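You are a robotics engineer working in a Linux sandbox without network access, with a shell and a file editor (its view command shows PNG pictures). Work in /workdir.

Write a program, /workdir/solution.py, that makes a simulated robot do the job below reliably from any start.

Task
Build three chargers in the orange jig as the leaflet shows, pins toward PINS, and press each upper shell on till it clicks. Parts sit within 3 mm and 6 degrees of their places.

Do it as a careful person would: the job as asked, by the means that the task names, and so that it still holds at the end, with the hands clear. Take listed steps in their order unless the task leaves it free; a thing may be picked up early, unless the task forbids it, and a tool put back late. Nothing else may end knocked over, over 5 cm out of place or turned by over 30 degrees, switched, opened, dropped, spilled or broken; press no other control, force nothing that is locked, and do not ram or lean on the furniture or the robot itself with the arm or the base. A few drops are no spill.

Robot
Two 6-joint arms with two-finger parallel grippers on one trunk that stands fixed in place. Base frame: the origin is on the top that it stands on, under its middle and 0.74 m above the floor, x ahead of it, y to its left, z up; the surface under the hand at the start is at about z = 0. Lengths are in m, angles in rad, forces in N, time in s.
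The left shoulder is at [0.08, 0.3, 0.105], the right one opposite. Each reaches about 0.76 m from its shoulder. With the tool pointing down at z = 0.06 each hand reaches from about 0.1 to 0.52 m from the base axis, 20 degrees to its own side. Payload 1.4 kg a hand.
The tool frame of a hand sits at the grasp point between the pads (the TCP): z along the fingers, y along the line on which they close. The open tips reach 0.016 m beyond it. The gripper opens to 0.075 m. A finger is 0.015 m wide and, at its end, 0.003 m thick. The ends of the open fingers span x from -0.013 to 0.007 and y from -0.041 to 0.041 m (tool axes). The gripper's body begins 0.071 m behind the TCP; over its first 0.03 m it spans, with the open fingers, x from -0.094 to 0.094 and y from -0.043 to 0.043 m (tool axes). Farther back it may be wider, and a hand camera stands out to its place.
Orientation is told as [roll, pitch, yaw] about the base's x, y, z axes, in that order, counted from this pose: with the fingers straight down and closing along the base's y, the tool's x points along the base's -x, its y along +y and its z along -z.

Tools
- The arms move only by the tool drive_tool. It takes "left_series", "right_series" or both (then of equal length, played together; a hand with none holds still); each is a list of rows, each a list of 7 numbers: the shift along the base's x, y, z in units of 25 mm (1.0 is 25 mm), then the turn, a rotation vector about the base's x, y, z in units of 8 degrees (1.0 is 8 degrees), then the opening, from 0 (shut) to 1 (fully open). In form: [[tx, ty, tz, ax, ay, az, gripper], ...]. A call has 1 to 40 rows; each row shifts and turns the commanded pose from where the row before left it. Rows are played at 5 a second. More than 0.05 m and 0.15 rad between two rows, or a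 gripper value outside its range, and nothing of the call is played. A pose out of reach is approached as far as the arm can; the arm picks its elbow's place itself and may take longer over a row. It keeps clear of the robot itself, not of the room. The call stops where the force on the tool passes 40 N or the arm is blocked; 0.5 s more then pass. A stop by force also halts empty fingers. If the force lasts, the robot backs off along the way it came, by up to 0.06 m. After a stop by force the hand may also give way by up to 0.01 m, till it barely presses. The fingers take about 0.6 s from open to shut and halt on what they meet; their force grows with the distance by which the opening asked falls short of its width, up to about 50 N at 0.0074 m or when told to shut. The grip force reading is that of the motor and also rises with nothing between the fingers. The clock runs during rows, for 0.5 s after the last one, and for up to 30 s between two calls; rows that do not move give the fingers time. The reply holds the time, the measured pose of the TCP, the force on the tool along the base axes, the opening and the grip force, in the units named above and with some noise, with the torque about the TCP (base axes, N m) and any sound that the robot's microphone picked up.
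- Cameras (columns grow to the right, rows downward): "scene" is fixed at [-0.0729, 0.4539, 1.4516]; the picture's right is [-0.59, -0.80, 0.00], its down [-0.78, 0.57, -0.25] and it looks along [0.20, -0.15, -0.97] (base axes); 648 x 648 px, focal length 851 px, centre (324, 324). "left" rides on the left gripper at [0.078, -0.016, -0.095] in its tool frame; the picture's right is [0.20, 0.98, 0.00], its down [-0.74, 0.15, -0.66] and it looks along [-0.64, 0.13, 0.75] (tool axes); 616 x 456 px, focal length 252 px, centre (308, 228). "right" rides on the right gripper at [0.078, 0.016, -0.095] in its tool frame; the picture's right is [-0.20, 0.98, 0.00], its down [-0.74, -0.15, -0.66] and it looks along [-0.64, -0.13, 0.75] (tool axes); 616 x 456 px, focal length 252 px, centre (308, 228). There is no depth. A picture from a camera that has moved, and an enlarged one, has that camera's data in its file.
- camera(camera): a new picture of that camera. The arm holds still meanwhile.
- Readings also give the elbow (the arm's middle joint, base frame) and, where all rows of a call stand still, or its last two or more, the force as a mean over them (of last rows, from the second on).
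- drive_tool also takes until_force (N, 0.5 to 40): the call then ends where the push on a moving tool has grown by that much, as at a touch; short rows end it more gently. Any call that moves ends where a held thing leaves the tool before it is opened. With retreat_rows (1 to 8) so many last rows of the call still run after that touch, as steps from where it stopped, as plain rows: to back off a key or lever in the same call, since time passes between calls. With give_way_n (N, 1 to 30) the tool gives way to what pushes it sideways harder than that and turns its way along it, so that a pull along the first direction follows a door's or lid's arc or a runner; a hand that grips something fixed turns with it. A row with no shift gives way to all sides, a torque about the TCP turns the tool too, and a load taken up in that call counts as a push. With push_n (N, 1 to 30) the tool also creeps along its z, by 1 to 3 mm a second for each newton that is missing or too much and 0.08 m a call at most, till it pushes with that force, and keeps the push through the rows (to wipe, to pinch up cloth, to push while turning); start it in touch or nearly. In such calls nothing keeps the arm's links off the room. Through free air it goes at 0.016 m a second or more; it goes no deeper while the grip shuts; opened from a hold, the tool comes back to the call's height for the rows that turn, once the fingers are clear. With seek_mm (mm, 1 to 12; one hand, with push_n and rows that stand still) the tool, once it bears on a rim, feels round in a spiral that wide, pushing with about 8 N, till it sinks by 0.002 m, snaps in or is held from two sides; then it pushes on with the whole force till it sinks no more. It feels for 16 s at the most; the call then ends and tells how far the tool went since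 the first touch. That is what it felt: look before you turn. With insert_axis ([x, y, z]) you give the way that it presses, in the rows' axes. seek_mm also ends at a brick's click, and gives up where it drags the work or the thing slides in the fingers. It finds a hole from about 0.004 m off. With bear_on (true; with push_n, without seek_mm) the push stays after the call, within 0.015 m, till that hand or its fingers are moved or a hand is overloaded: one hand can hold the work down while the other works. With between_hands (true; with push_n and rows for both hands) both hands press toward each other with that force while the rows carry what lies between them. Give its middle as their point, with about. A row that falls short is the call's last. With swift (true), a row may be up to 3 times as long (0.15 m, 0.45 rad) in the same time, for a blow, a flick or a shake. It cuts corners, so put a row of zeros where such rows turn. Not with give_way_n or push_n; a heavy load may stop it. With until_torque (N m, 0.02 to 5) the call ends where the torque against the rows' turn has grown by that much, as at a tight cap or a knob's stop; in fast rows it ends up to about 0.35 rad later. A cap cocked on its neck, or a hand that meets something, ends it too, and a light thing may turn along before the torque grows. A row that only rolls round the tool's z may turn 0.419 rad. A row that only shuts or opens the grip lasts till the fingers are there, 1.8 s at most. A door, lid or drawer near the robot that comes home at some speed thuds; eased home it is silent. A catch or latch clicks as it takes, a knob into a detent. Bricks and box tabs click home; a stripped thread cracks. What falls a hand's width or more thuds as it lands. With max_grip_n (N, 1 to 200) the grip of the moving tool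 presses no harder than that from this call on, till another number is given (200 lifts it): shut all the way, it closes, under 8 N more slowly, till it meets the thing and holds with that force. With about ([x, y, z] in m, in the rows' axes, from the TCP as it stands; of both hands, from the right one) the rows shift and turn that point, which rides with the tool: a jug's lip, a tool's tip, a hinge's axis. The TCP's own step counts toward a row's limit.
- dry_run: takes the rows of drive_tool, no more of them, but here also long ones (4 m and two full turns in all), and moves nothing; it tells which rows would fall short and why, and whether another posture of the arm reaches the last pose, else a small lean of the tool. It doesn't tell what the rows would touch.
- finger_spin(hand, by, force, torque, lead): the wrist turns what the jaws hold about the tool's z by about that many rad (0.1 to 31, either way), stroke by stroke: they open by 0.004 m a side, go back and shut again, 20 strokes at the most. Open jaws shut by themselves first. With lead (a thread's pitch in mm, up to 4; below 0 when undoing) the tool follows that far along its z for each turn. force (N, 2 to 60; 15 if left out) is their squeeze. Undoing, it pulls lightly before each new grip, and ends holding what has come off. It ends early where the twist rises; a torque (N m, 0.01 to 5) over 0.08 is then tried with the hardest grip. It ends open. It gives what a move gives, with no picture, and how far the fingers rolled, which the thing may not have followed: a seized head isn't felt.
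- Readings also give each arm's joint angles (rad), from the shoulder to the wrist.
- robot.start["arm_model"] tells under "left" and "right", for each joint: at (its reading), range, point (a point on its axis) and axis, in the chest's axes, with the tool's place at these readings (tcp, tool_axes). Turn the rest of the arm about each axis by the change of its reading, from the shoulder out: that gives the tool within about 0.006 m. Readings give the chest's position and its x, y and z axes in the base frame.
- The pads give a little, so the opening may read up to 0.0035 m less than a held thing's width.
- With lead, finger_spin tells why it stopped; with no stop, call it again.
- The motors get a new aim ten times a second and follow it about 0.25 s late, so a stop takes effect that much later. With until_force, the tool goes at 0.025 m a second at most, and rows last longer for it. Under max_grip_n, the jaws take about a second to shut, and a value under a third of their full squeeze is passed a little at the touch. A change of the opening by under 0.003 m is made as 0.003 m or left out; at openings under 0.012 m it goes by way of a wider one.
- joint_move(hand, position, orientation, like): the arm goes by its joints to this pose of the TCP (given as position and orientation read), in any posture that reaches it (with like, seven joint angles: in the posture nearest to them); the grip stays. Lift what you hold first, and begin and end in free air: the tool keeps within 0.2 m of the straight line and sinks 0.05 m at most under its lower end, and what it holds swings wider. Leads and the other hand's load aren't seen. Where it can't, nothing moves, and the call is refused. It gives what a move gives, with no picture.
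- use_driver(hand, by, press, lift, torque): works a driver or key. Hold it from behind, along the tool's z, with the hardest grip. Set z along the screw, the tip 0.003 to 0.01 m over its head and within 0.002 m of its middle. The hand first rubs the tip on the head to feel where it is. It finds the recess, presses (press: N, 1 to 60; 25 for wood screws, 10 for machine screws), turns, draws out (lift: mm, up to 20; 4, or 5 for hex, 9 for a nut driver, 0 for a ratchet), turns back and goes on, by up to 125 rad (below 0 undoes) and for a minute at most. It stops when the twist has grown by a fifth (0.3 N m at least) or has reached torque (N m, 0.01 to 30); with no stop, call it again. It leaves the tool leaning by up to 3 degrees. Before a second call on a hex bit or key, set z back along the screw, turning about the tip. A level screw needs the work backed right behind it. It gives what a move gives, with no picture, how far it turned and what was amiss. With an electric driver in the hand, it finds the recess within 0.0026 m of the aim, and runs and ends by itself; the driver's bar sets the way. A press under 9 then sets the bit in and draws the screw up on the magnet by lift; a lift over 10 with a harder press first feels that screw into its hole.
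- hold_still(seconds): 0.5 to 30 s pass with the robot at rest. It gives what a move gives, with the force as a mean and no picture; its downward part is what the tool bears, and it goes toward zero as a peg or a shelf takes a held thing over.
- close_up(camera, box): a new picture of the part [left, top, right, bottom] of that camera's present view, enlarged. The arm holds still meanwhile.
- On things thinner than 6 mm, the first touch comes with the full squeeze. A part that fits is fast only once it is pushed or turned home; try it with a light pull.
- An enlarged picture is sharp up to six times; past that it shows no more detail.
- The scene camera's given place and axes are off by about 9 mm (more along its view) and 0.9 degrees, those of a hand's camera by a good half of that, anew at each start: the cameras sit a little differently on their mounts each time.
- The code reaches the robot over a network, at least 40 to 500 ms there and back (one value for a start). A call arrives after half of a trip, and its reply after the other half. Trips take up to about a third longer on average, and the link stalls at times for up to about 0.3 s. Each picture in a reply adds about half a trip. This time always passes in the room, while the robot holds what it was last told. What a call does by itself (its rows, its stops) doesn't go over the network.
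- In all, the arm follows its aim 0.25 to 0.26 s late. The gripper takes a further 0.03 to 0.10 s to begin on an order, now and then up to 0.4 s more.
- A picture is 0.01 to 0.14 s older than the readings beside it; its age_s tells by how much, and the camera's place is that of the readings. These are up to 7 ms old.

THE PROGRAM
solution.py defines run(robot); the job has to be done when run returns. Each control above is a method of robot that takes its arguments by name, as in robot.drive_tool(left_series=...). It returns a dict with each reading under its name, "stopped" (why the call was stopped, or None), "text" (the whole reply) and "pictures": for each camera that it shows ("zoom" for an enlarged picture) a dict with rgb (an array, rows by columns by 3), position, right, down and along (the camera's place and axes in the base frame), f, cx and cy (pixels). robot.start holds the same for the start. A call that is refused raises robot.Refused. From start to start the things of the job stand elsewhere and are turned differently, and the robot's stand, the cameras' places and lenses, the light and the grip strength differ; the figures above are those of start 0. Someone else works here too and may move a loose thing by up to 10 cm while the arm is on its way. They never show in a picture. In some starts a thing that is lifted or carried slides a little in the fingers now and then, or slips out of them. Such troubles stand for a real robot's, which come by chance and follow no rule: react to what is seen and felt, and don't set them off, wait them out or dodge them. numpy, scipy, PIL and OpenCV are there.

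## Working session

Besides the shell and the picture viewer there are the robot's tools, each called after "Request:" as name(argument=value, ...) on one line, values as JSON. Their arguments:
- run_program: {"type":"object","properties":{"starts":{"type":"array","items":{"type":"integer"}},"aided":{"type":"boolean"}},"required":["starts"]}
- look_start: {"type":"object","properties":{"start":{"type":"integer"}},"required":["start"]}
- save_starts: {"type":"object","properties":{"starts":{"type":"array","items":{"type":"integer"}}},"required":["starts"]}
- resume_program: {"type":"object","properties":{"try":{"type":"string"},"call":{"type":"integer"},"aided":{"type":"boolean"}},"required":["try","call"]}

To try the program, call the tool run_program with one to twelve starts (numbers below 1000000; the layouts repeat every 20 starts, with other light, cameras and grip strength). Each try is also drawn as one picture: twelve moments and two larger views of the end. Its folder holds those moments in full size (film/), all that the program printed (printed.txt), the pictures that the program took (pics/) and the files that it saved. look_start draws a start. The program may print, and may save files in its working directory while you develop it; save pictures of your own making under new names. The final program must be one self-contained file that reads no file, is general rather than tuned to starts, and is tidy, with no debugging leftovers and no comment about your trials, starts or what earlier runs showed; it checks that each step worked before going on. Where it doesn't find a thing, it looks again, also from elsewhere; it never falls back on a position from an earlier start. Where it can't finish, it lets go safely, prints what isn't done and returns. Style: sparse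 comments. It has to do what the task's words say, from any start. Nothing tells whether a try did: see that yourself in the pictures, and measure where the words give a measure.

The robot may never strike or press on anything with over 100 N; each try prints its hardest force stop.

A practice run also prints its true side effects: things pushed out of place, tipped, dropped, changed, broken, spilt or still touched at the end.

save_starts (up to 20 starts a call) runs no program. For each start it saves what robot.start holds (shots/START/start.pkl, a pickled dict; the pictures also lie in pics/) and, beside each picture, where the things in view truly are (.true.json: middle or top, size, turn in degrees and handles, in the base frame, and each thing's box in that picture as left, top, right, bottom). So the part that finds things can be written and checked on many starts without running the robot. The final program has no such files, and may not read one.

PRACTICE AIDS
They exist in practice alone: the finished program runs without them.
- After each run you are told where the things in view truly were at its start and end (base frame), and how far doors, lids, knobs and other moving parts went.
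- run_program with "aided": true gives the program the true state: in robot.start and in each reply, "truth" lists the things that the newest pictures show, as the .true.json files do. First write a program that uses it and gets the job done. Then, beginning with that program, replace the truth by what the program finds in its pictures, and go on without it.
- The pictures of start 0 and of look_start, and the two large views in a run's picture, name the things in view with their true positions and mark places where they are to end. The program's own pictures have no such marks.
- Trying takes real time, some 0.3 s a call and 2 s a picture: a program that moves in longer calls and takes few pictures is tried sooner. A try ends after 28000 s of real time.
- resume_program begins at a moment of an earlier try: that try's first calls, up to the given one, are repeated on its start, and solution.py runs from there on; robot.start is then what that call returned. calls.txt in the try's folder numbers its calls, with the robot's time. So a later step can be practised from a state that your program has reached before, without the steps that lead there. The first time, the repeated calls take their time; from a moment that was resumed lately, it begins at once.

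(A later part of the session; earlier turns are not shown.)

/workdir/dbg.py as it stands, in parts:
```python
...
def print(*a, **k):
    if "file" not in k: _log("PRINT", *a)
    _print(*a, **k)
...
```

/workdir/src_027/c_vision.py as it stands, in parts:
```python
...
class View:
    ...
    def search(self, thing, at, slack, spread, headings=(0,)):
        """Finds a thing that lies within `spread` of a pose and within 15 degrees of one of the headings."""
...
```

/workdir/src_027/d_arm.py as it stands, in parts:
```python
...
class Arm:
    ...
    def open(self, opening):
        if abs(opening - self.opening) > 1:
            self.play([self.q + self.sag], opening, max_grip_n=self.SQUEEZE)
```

```bash
cd /workdir; n=$(grep -n "PRINT the heat shield isn't seated" runs/027_start64/log.txt | cut -d: -f1); sed -n "$((n-62)),$((n+42))p" runs/027_start64/log.txt | grep -v "jig\|lower shell\|unlike" | cut -c1-130
```

```text
 502    871     best #502 heat shield 1.00/26 at [ 392.48 -380.4     8.45] d -13.1 6.5 4.4 -4 -20 -96
 503    872     best #503 heat shield 1.00/35 at [ 394.86 -381.46    6.62] d 2.4 -0.8 -1.9 2 -5 2
 503    872     fit #503 heat shield 1.00/35 at [ 395.17 -381.61    6.37] d 2.8 -0.9 -2.1 10 1 -3140
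 503    872 SPOT [('upp', 234, -364, 4), ('upp', 251, -212, 4), ('upp', 243, -288, 4), ('hea', 419, -232, 4), ('hea', 405, -307, 4
 504    874    r move7 111111 at [ 323.3 -372.5  134.9] miss 2.0 1.2 0.1 2 2 7 | dq [  5.   9. -10.   4.  -1.  -2.] sag [-2.  3. -
 505    875     best #505 heat shield 1.00/26 at [ 390.39 -385.14    6.42] d -6.5 2.0 2.4 1 -17 -96
 506    876     best #506 heat shield 1.00/44 at [ 393.15 -386.02    2.87] d 2.8 -0.6 -3.6 -5 -5 -8
 506    876     fit #506 heat shield 1.00/44 at [ 393.4  -386.15    2.56] d 3.0 -0.7 -3.9 -12 15 3131
 506    876 SPOT [('upp', 234, -364, 4), ('upp', 251, -212, 4), ('upp', 243, -288, 4), ('hea', 419, -232, 4), ('hea', 405, -307, 4
 506    877 PICK right heat shield[ 393.15 -386.02    4.  ] 
 507    878    r open 56 -> 56.2 0.1
 508    880    r move8 111111 at [ 391.4 -386.2   50.1] miss 1.8 0.3 1.9 -4 -5 4 | dq [ 3. -1. -8.  3.  3. -1.] sag [ -1.   2. -11
 509    880     best #509 heat shield 1.00/79 at [ 393.48 -385.49    1.97] d 0.3 0.6 -2.0 -6 -11 -3
 509    880     fit #509 heat shield 1.00/79 at [ 393.58 -385.56    1.88] d 0.4 0.5 -2.1 -21 15 3137
 510    882    r move6 111111 at [ 394.8 -384.9   28.8] miss -0.8 -0.8 -1.3 -1 3 -2 | dq [-2.  2.  3. -2.  1.  0.] sag [ -2.   3. 
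 511    883    r move0 001110 at [ 394.7 -385.8   28.3] miss -0.8 0.3 -0.8 -1 2 1 | dq [ 1. -1.  4. -2.  1.  0.] sag [-2.  3. -9. 
 512    884    r move0 001000 at [ 393.3 -384.4   27.3] miss 0.4 -1.1 0.3 -0 -4 -2 | dq [-3. -2.  0. -3. -1. -1.] sag [-2.  3. -8.
 513    885    r open 0 -> 39.0 29.9
 514    887     fit #514 heat shield 0.89/78 at [ 395.71 -384.36    2.95] d 1.9 0.0 -0.4 3 -19 7
 514    887 INSERT right 2
 515    894    r move28 111111 OFF 0.8 0.1 18.6 -1 1 5 miss -0.8 -0.1 0.4 1 -1 -5 F [-0.9, 0.2, 1.0]
 516    896     fit #516 heat shield 0.82/50 at [299.77 -43.16  34.02] d -0.0 0.1 0.2 0 -7 -0
 516    896   bay 2 heat shield off 1.3 -1.1 16.7 -5 0 3 grip 2.1 0.1 -0.7 3 23 7
 517    898    r move2 111111 OFF 0.2 -0.9 8.5 -7 3 3 miss -0.2 0.7 -0.5 7 -3 -3 F [1.3, 0.6, 1.5]
 518    900    r move0 000001 OFF 0.2 -1.3 8.2 -9 5 -11 miss -0.1 1.1 0.3 2 -1 -2 F [-1.6, -1.3, -0.9]
 519    901    r move0 000111 OFF 0.9 0.0 8.3 2 6 -6 miss -0.8 0.0 -0.0 -3 0 5 F [-0.6, 0.1, 0.0]
 520    903    r move0 100001 OFF 0.1 -0.4 9.2 -2 5 5 miss 0.0 0.5 -0.9 4 1 4 F [1.2, 1.8, -0.6]
 521    904    r move0 010001 OFF 0.1 -0.1 8.8 -2 7 -9 miss -0.1 0.0 -0.7 -2 0 2 F [-1.2, -1.7, 0.0]
 522    905     fit #522 heat shield 0.81/59 at [298.36 -41.73  26.12] d -0.0 0.1 0.1 -0 -8 2
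 522    905   bay 2 heat shield off -0.2 0.3 8.9 -1 7 -6 grip 2.1 0.1 -0.7 3 23 7
 523    907    r move0 010011 OFF -0.5 -0.8 5.2 -10 14 -8 miss 0.2 0.6 1.0 2 -4 -6 F [-2.5, -2.2, -1.1]
 524    908    r move0 010100 OFF 1.2 0.1 3.2 -7 13 -8 miss -0.8 -0.2 0.1 -2 1 0 F [-2.0, -1.1, -1.1]
 525    909    r move0 110001 OFF -0.4 0.3 0.0 -15 21 2 miss 0.3 -0.3 0.5 2 -3 -2 F [-1.7, -2.9, 0.2]
 526    910    r move0 011110 OFF 0.9 -0.1 -0.4 1 2 -3 miss -1.0 -0.1 -2.1 -0 -1 4 F [0.8, 1.8, 1.5]
 527    912     fit #527 heat shield 0.84/57 at [298.82 -42.07  16.62] d 0.1 0.0 0.0 2 -14 0
 527    912   bay 2 heat shield off 0.1 0.1 -0.5 1 3 -2 grip 2.1 0.1 -0.7 3 23 7
 527    912     fit #527 heat shield 0.88/57 at [298.32 -42.    17.06] d -0.4 0.1 0.5 1 -5 2
 527    912   SEATED True -0.2 0.1 -0.0 1 -1 -1
 527    912 RELEASE right
 528    914    r open 47 -> 47.1 0.0
 529    916    r move6 111111 at [298.  -41.8  62.8] miss -1.4 -0.5 2.0 3 -2 4 | dq [  2. -10.   6.  -0.  -1.  -2.] sag [-1. -0. -
 529    916 CONFIRM right 2 heat shield[298.32 -42.    17.06]
 530    919   bay 2 heat shield off -0.2 0.1 -0.1 1 -1 -2
 530    919     fit #530 heat shield 0.47/63 at [298.53 -41.52  17.19] d 0.2 0.5 0.1 -1 -1 -29
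 530    919     best #530 heat shield 0.76/64 at [296.39 -41.16  20.32] d -2.0 0.8 3.3 17 1 -3
 530    919 PRINT the heat shield isn't seated; trying again
 530    919 RECOVER right
 531    920    r open 55.1 -> 55.1 0.1
 531    920 STOCK heat shield heat shield[296.39 -41.16  20.32]
 532    924    r move12 111111 at [255.5 -86.5 134.9] miss 0.3 1.1 0.1 6 -1 8 | dq [ 1. -1.  0. -5. -3. -7.] sag [-1.  1. -6.  4. 
 533    925     best #533 heat shield 0.66/22 at [ 214.73 -174.43    3.81] d -9.0 -9.4 -0.2 -0 -0 1468
 533    926     best #533 heat shield 0.73/15 at [ 586.15 -106.31    1.28] d 10.2 -7.8 -2.7 2 0 1626
 534    927     best #534 heat shield 0.63/41 at [ 219.26 -173.85    3.82] d 1.0 -4.5 0.0 0 -0 -6
 534    927     fit #534 heat shield 0.49/56 at [ 218.92 -173.64    5.51] d 1.2 -4.1 1.7 -1 1 3135
 534    927 SPOT [('upp', 234, -364, 4), ('upp', 251, -212, 4), ('upp', 243, -288, 4), ('hea', 419, -232, 4), ('hea', 405, -307, 4
 534    927 HUNT heat shield[296.39 -41.16  20.32]
 535    929    r open 75 -> 75.0 0.0
 536    930    r move2 111111 at [289.4 -48.2 136.6] miss 0.3 -0.3 -1.6 -4 3 -3 | dq [-1.  5.  0.  1.  0.  2.] sag [-1.  2. -6.  4
 537    933     best #537 heat shield 0.77/13 at [297.46 -48.93  32.28] d 1.4 -7.5 12.1 -88 655 356
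 537    933     fit #537 heat shield 0.73/13 at [297.86 -49.07  31.37] d 1.8 -7.6 11.2 -143 698 331
 537    933     fit #537 heat shield 0.84/13 at [297.68 -48.9   31.29] d 1.6 -7.5 11.1 -154 620 287
 537    933     fit #537 heat shield 0.86/13 at [296.92 -49.66  32.88] d 0.9 -8.2 12.7 -168 639 304
 537    933     fit #537 heat shield 0.80/13 at [298.1  -48.73  31.04] d 2.0 -7.3 10.9 -107 678 343
 537    933     fit #537 heat shield 0.70/12 at [297.77 -49.26  32.32] d 1.7 -7.8 12.1 -133 769 366
 537    933     fit #537 heat shield 0.84/13 at [297.8  -48.87  31.37] d 1.7 -7.4 11.2 -123 653 329
 537    933     fit #537 heat shield 0.82/13 at [297.2  -49.55  33.08] d 1.2 -8.1 12.9 -110 657 342
 537    933     fit #537 heat shield 0.74/13 at [297.03 -49.58  32.91] d 1.0 -8.2 12.7 -159 657 310
 537    933     fit #537 heat shield 0.41/14 at [295.12 -48.48  32.35] d -1.0 -7.1 12.2 -23 723 310
 537    933     fit #537 heat shield 0.80/13 at [296.74 -49.81  33.25] d 0.7 -8.4 13.1 -170 656 312
 537    933     fit #537 heat shield 0.46/26 at [297.12 -49.39  32.47] d 1.1 -8.0 12.3 -131 516 278
 537    933     fit #537 heat shield 0.75/13 at [297.49 -49.37  31.76] d 1.4 -7.9 11.6 -148 637 304
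 537    933     fit #537 heat shield 0.92/13 at [297.35 -49.36  32.14] d 1.3 -7.9 12.0 -146 680 323
 537    933     fit #537 heat shield 0.74/14 at [296.85 -49.73  33.13] d 0.8 -8.3 13.0 -157 656 317
 537    933     fit #537 heat shield 0.78/13 at [296.1  -50.3   34.61] d 0.1 -8.9 14.5 -167 649 314
 537    933     fit #537 heat shield 0.74/13 at [295.   -51.48  37.77] d -1.0 -10.0 17.6 -96 745 359
 537    933     fit #537 heat shield 0.89/13 at [296.89 -49.85  33.63] d 0.9 -8.4 13.5 -166 715 323
 537    933     fit #537 heat shield 0.81/13 at [297.79 -49.25  31.96] d 1.7 -7.8 11.8 -112 665 342
 537    933     fit #537 heat shield 0.76/13 at [293.81 -52.37  40.29] d -2.1 -10.9 20.2 -102 727 353
 537    933     fit #537 heat shield 0.67/14 at [294.98 -51.59  38.15] d -1.0 -10.2 18.0 -80 741 352
 537    933     fit #537 heat shield 0.47/15 at [289.98 -49.04  34.63] d -6.1 -7.9 14.5 14 713 278
 537    933     fit #537 heat shield 0.61/14 at [294.41 -49.57  32.48] d -1.6 -8.3 12.3 -344 575 309
 537    933     fit #537 heat shield 0.58/15 at [297.11 -49.47  33.1 ] d 1.1 -8.0 12.9 -170 563 278
 537    933     fit #537 heat shield 0.89/14 at [296.27 -50.06  34.31] d 0.3 -8.6 14.2 -157 635 303
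 537    933     fit #537 heat shield 0.85/13 at [298.2  -48.86  31.08] d 2.1 -7.4 10.9 -140 703 323
 537    933     fit #537 heat shield 0.56/12 at [297.75 -48.8   31.15] d 1.7 -7.4 11.0 -150 674 328
```

```bash
cd /workdir; cat > tmp/grip.py <<'EOF'
import re,glob,sys,numpy as np,collections
np.set_printoptions(precision=1,suppress=True,linewidth=200)
D=collections.defaultdict(list)
for run in sys.argv[1:]:
  for f in sorted(glob.glob(f'runs/{run}_*/log.txt')):
    k=0
    for l in open(f):
        if 'INSERT' in l: k=0
        m=re.search(r'bay \d (\w+) .* grip (.*)',l)
        if m:
            k+=1
            v=np.array(m[2].split(),float)
            if k==2 and abs(v[5])<500: D[m[1]].append(v)
for k,v in D.items():
    v=np.array(v); print(k,len(v),'med',np.median(v,0),'5%',np.percentile(v,5,0),'95%',np.percentile(v,95,0))
EOF
python tmp/grip.py 023 024 027
```

```text
lower 72 med [ 0.6  0.  -0.3  1.  -5.   0. ] 5% [ -1.5  -0.1  -1.2  -4.  -30.9  -5. ] 95% [ 1.9  0.2  0.6 13.5 12.5  5. ]
board 72 med [-0.5  0.1  0.6  9.  -1.5 -1. ] 5% [ -1.7  -0.   -0.8  -4.  -38.3  -7.4] 95% [ 1.6  0.5  2.4 26.5 13.5  6.5]
pin 72 med [ 0.7  0.  -0.5 -4.  -9.5  0.5] 5% [  -1.    -0.2   -2.7  -17.  -169.3   -6. ] 95% [ 3.2  0.1  0.5  1.  18.8  9.4]
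port 72 med [  0.4   0.5  -0.5   5.  -12.5  -2. ] 5% [  -1.1   -0.5   -2.4   -6.4 -173.4  -10.4] 95% [ 3.3  1.   1.4 28.9  2.5  6. ]
heat 71 med [ 0.1 -0.1 -0.4 -3.  19.   3. ] 5% [  -1.2   -0.2   -2.5  -11.5 -147.5   -7. ] 95% [ 2.7  0.1  0.6  4.  52.  10.5]
upper 74 med [ 0.4  0.   0.3 -5.5 -5.5 -1. ] 5% [  -1.5   -0.1   -1.6  -13.7 -175.1   -6.3] 95% [ 3.   0.1  1.3  1.7 11.7  4.3]
```

```bash
cd /workdir; n=$(grep -n "PRINT the heat shield isn't seated" runs/027_start64/log.txt | cut -d: -f1); sed -n "$((n+42)),$((n+400))p" runs/027_start64/log.txt | grep -v "jig\|lower shell\|fit #537\|fit #539\|fit #541" | cut -c1-130 | head -70; python ov.py 027_start64 527 530 537 552
```

```text
 537    934     best #537 heat shield 0.81/24 at [271.77 -52.48  18.86] d -24.1 -12.4 -1.2 -264 -589 -185
 537    934       unlike #537 heat shield 0.32 yaw -0.24
 537    935     best #537 heat shield 0.76/34 at [280.59 -39.03  25.15] d -15.9 1.6 4.8 445 -387 1
 537    935       unlike #537 heat shield 0.27 yaw -0.04
 538    940    r move1 111111 at [283.2 -12.8 135.5] miss -2.2 -3.4 -0.5 -14 10 -3 | dq [-1. -0.  5. 13. -0.  2.] sag [-2.  2. -4.
 539    942     best #539 heat shield 0.73/26 at [265.   -27.15  38.84] d -31.9 13.0 18.3 914 -300 81
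 539    943     best #539 heat shield 0.84/19 at [338.79  21.37  32.48] d 39.8 64.4 11.0 29 94 118
 539    944     best #539 heat shield 0.73/29 at [291.95 -38.6   32.  ] d -4.5 2.6 11.6 402 117 55
 539    945 STOPOVER heat shield[293.74 -39.92  27.98] 
 539    945 PICK right heat shield[293.74 -39.92  27.98] 
 540    949    r open 49 -> 48.7 0.0
 541    953    r move11 111111 at [293.9 -50.6  69. ] miss 1.4 -0.4 5.5 19 -15 -3 | dq [ -6. -22.   8.  -9.  -6.  -2.] sag [-4. -3
 542    955     best #542 heat shield 0.58/62 at [292.12 -44.52  26.72] d -1.5 -4.8 0.1 -168 16 -4
 542    955     fit #542 heat shield 0.40/72 at [296.96 -43.68  23.78] d 3.6 -4.8 -2.6 -256 198 -72
 542    955     fit #542 heat shield 0.66/77 at [296.12 -42.31  20.81] d 3.0 -4.4 -5.9 -273 -71 -24
 542    955     fit #542 heat shield 0.22/81 at [292.53 -45.57  30.93] d -1.4 -4.5 4.5 -254 36 -95
 542    955     fit #542 heat shield 0.46/79 at [291.68 -44.92  26.34] d -1.9 -5.3 -0.2 -234 3 -14
 542    955     fit #542 heat shield 0.38/75 at [291.44 -43.86  25.8 ] d -2.1 -4.5 -1.0 -282 123 -51
 542    955     fit #542 heat shield 0.68/79 at [292.25 -43.51  25.93] d -1.3 -4.1 -0.9 -257 -11 -25
 542    955     fit #542 heat shield 0.52/82 at [293.92 -44.1   26.1 ] d 0.4 -4.5 -0.5 -288 -182 -2
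 542    955     fit #542 heat shield 0.46/71 at [291.71 -47.48  26.26] d -1.8 -7.8 0.6 -268 -3 -29
 542    955     fit #542 heat shield 0.66/80 at [292.27 -43.45  25.93] d -1.3 -4.0 -1.0 -257 -12 -25
 542    955     fit #542 heat shield 0.73/78 at [292.17 -43.54  26.03] d -1.4 -4.1 -0.8 -264 -10 -26
 542    955     fit #542 heat shield 0.66/80 at [292.15 -43.58  25.99] d -1.4 -4.1 -0.9 -264 -12 -27
 542    955     fit #542 heat shield 0.68/78 at [292.19 -43.52  26.02] d -1.4 -4.1 -0.9 -263 -10 -27
 542    955     fit #542 heat shield 0.47/78 at [296.54 -44.34  26.43] d 2.9 -4.6 0.1 -303 -16 -24
 542    955     fit #542 heat shield 0.54/79 at [292.27 -40.54  26.14] d -1.3 -1.2 -1.7 -287 -10 -41
 542    955     fit #542 heat shield 0.78/78 at [292.15 -43.52  26.03] d -1.4 -4.1 -0.8 -263 -9 -26
 542    955     fit #542 heat shield 0.68/79 at [292.22 -43.53  26.02] d -1.3 -4.1 -0.9 -262 -12 -26
 542    955     fit #542 heat shield 0.68/78 at [292.18 -43.5   25.99] d -1.4 -4.1 -0.9 -262 -9 -25
 542    955     fit #542 heat shield 0.79/78 at [292.17 -43.6   26.06] d -1.4 -4.1 -0.8 -266 -10 -26
 542    955     fit #542 heat shield 0.50/81 at [290.4  -44.62  27.19] d -3.2 -4.8 0.5 -336 -70 -21
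 542    955     fit #542 heat shield 0.49/66 at [292.03 -46.53  25.86] d -1.5 -7.0 -0.1 -287 -10 -39
 542    955     fit #542 heat shield 0.82/79 at [292.16 -43.51  26.  ] d -1.4 -4.1 -0.9 -262 -8 -26
 542    955     fit #542 heat shield 0.66/62 at [293.9  -42.73  24.82] d 0.4 -3.6 -2.1 -262 -24 -29
 542    955     fit #542 heat shield 0.63/83 at [292.92 -44.59  27.12] d -0.7 -4.7 0.6 -325 -178 -21
 542    955     fit #542 heat shield 0.68/80 at [292.19 -43.5   26.01] d -1.4 -4.1 -0.9 -263 -11 -27
 542    955     fit #542 heat shield 0.46/78 at [297.04 -43.29  25.67] d 3.5 -3.8 -0.9 -235 -51 -21
 542    955     fit #542 heat shield 0.49/79 at [292.26 -40.59  26.14] d -1.3 -1.2 -1.6 -290 -10 -42
 542    955     fit #542 heat shield 0.78/78 at [292.15 -43.52  26.03] d -1.4 -4.1 -0.9 -262 -9 -26
 542    955     fit #542 heat shield 0.68/79 at [292.21 -43.54  26.03] d -1.3 -4.1 -0.8 -263 -11 -26
 542    955     fit #542 heat shield 0.67/78 at [292.21 -43.47  25.97] d -1.3 -4.0 -0.9 -259 -11 -25
 542    955     fit #542 heat shield 0.77/78 at [292.15 -43.62  26.07] d -1.4 -4.2 -0.8 -267 -9 -26
 542    955     fit #542 heat shield 0.52/81 at [290.76 -44.92  27.49] d -2.9 -5.0 0.9 -351 -92 -22
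 542    955     fit #542 heat shield 0.49/66 at [292.04 -46.5   25.86] d -1.5 -7.0 -0.1 -285 -10 -38
 542    955     fit #542 heat shield 0.81/79 at [292.18 -43.48  25.98] d -1.4 -4.1 -0.9 -260 -9 -26
 542    955     fit #542 heat shield 0.66/62 at [293.92 -42.75  24.84] d 0.4 -3.6 -2.1 -262 -24 -29
 542    955     fit #542 heat shield 0.63/83 at [292.91 -44.64  27.17] d -0.7 -4.8 0.6 -328 -178 -21
 542    955     fit #542 heat shield 0.68/80 at [292.21 -43.49  25.99] d -1.3 -4.0 -0.9 -262 -11 -27
 542    955       unlike #542 heat shield 0.20 yaw -0.04
 543    959    r move9 111111 at [294.8 -50.5  75.5] miss -1.1 0.7 -2.2 -3 -1 -2 | dq [ 4.  0.  8. -8.  3.  7.] sag [-2. -3.  1.  
 544    960     best #544 heat shield 0.66/73 at [293.4  -41.29  22.61] d 1.4 2.1 -3.4 38 -20 -6
 544    960     fit #544 heat shield 0.37/69 at [295.02 -39.69  24.93] d 2.8 3.9 -1.1 161 7 -13
 544    960     fit #544 heat shield 0.69/72 at [293.76 -39.64  22.27] d 1.7 3.7 -3.8 54 -21 8
 544    960     fit #544 heat shield 0.73/75 at [290.72 -41.34  26.59] d -1.5 2.1 0.4 -15 11 -4
 544    960     fit #544 heat shield 0.67/73 at [293.31 -41.25  22.75] d 1.3 2.1 -3.3 45 -19 -4
 544    960     fit #544 heat shield 0.66/73 at [293.34 -41.29  22.64] d 1.4 2.1 -3.4 40 -18 -6
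 544    960     fit #544 heat shield 0.45/73 at [292.76 -38.91  23.7 ] d 0.6 4.5 -2.5 175 -7 86
 544    960     fit #544 heat shield 0.45/79 at [289.05 -40.72  23.18] d -3.0 2.5 -3.2 72 -71 10
 544    960     fit #544 heat shield 0.39/64 at [293.24 -44.27  22.37] d 1.4 -0.9 -3.5 -24 -21 -49
 544    960     fit #544 heat shield 0.68/71 at [296.97 -40.05  17.93] d 5.3 3.3 -7.9 74 -77 13
 544    960     fit #544 heat shield 0.69/72 at [293.81 -39.67  22.11] d 1.8 3.7 -3.9 49 -21 7
 544    960     fit #544 heat shield 0.58/77 at [294.61 -40.76  24.03] d 2.5 2.7 -1.9 72 -220 33
 544    961     fit #544 heat shield 0.51/75 at [293.36 -42.34  22.61] d 1.4 1.1 -3.3 -90 -19 -84
 544    961     fit #544 heat shield 0.42/71 at [295.56 -41.02  26.92] d 3.2 2.7 1.0 21 -47 1
 544    961     fit #544 heat shield 0.51/66 at [290.77 -38.43  26.63] d -1.6 5.0 0.3 63 14 41
 544    961     fit #544 heat shield 0.75/75 at [290.61 -41.36  26.72] d -1.7 2.1 0.5 -16 12 -3
 544    961     fit #544 heat shield 0.67/73 at [293.27 -41.21  22.77] d 1.3 2.2 -3.3 46 -18 -4
 544    961     fit #544 heat shield 0.72/76 at [290.61 -41.32  26.7 ] d -1.7 2.2 0.5 -13 11 -3
 544    961     fit #544 heat shield 0.66/74 at [291.06 -40.76  26.14] d -1.2 2.7 -0.1 22 7 16
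```

View /workdir/tmp/ov.png

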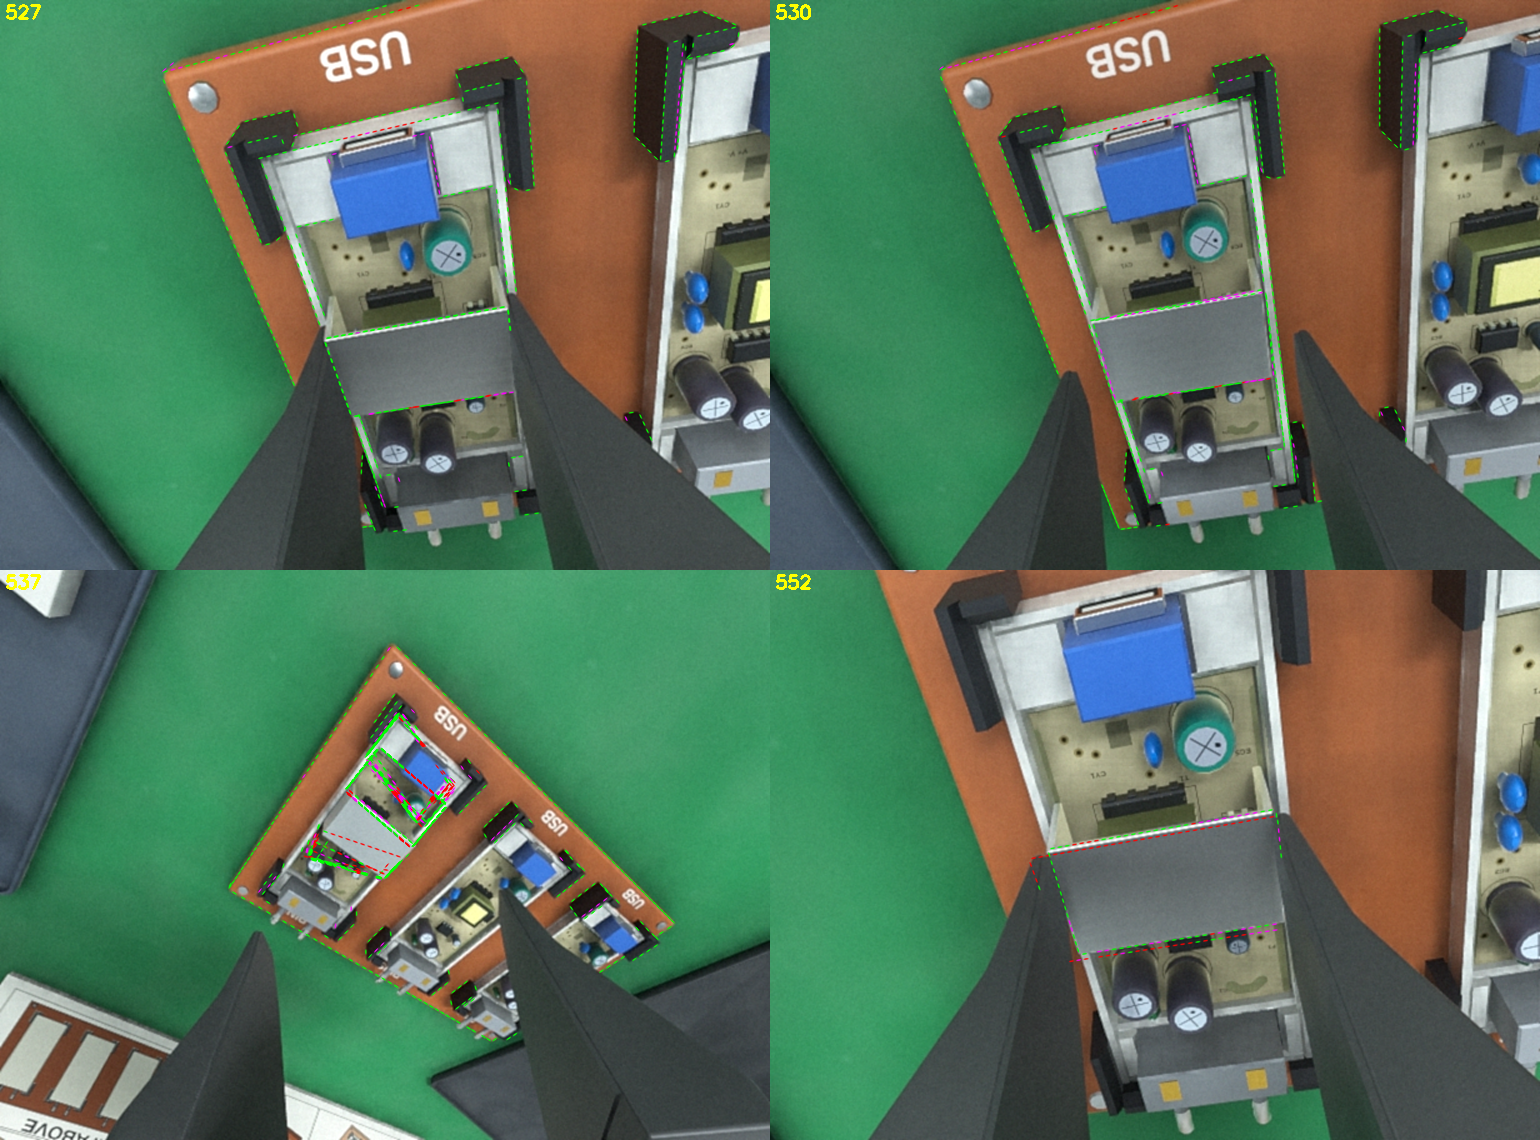

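```bash
cd /workdir; grep -n "SEATED False\|PICK.*upper\|HOOD\|PRESSED" runs/027_start66/log.txt | tail -16; n=$(grep -n "PICK.*upper" runs/027_start66/log.txt | tail -1 | cut -d: -f1);
```

```text
330: 141    250   SEATED False 1.5 -0.6 4.7 -11 -36 3
1012: 467    791 PICK left upper shell[224.45  92.14   4.  ] 
1029: 475    810 HOOD left 0
1091: 520    880 PRESSED True [324.95 342.64  69.65]
1099: 522    883 PICK left upper shell[205.22  22.25   4.  ] 
1122: 533    906 HOOD left 1
1183: 579   1012   SEATED False 4.1 -0.6 7.3 -3 -25 1
1226: 611   1082   SEATED False 4.1 -0.3 7.1 -1 -28 1
1269: 643   1155   SEATED False 3.9 -0.0 6.9 -0 -25 0
1310: 672   1218   SEATED False 0.4 -0.2 4.9 -0 -105 -6
1368: 713   1309 PRESSED True [320.67 264.93  71.48]
1376: 715   1312 PICK left upper shell[185.2  -51.22   4.  ] 
1399: 726   1342 HOOD left 2
1446: 760   1408 PRESSED True [324.2  186.8   71.06]
```

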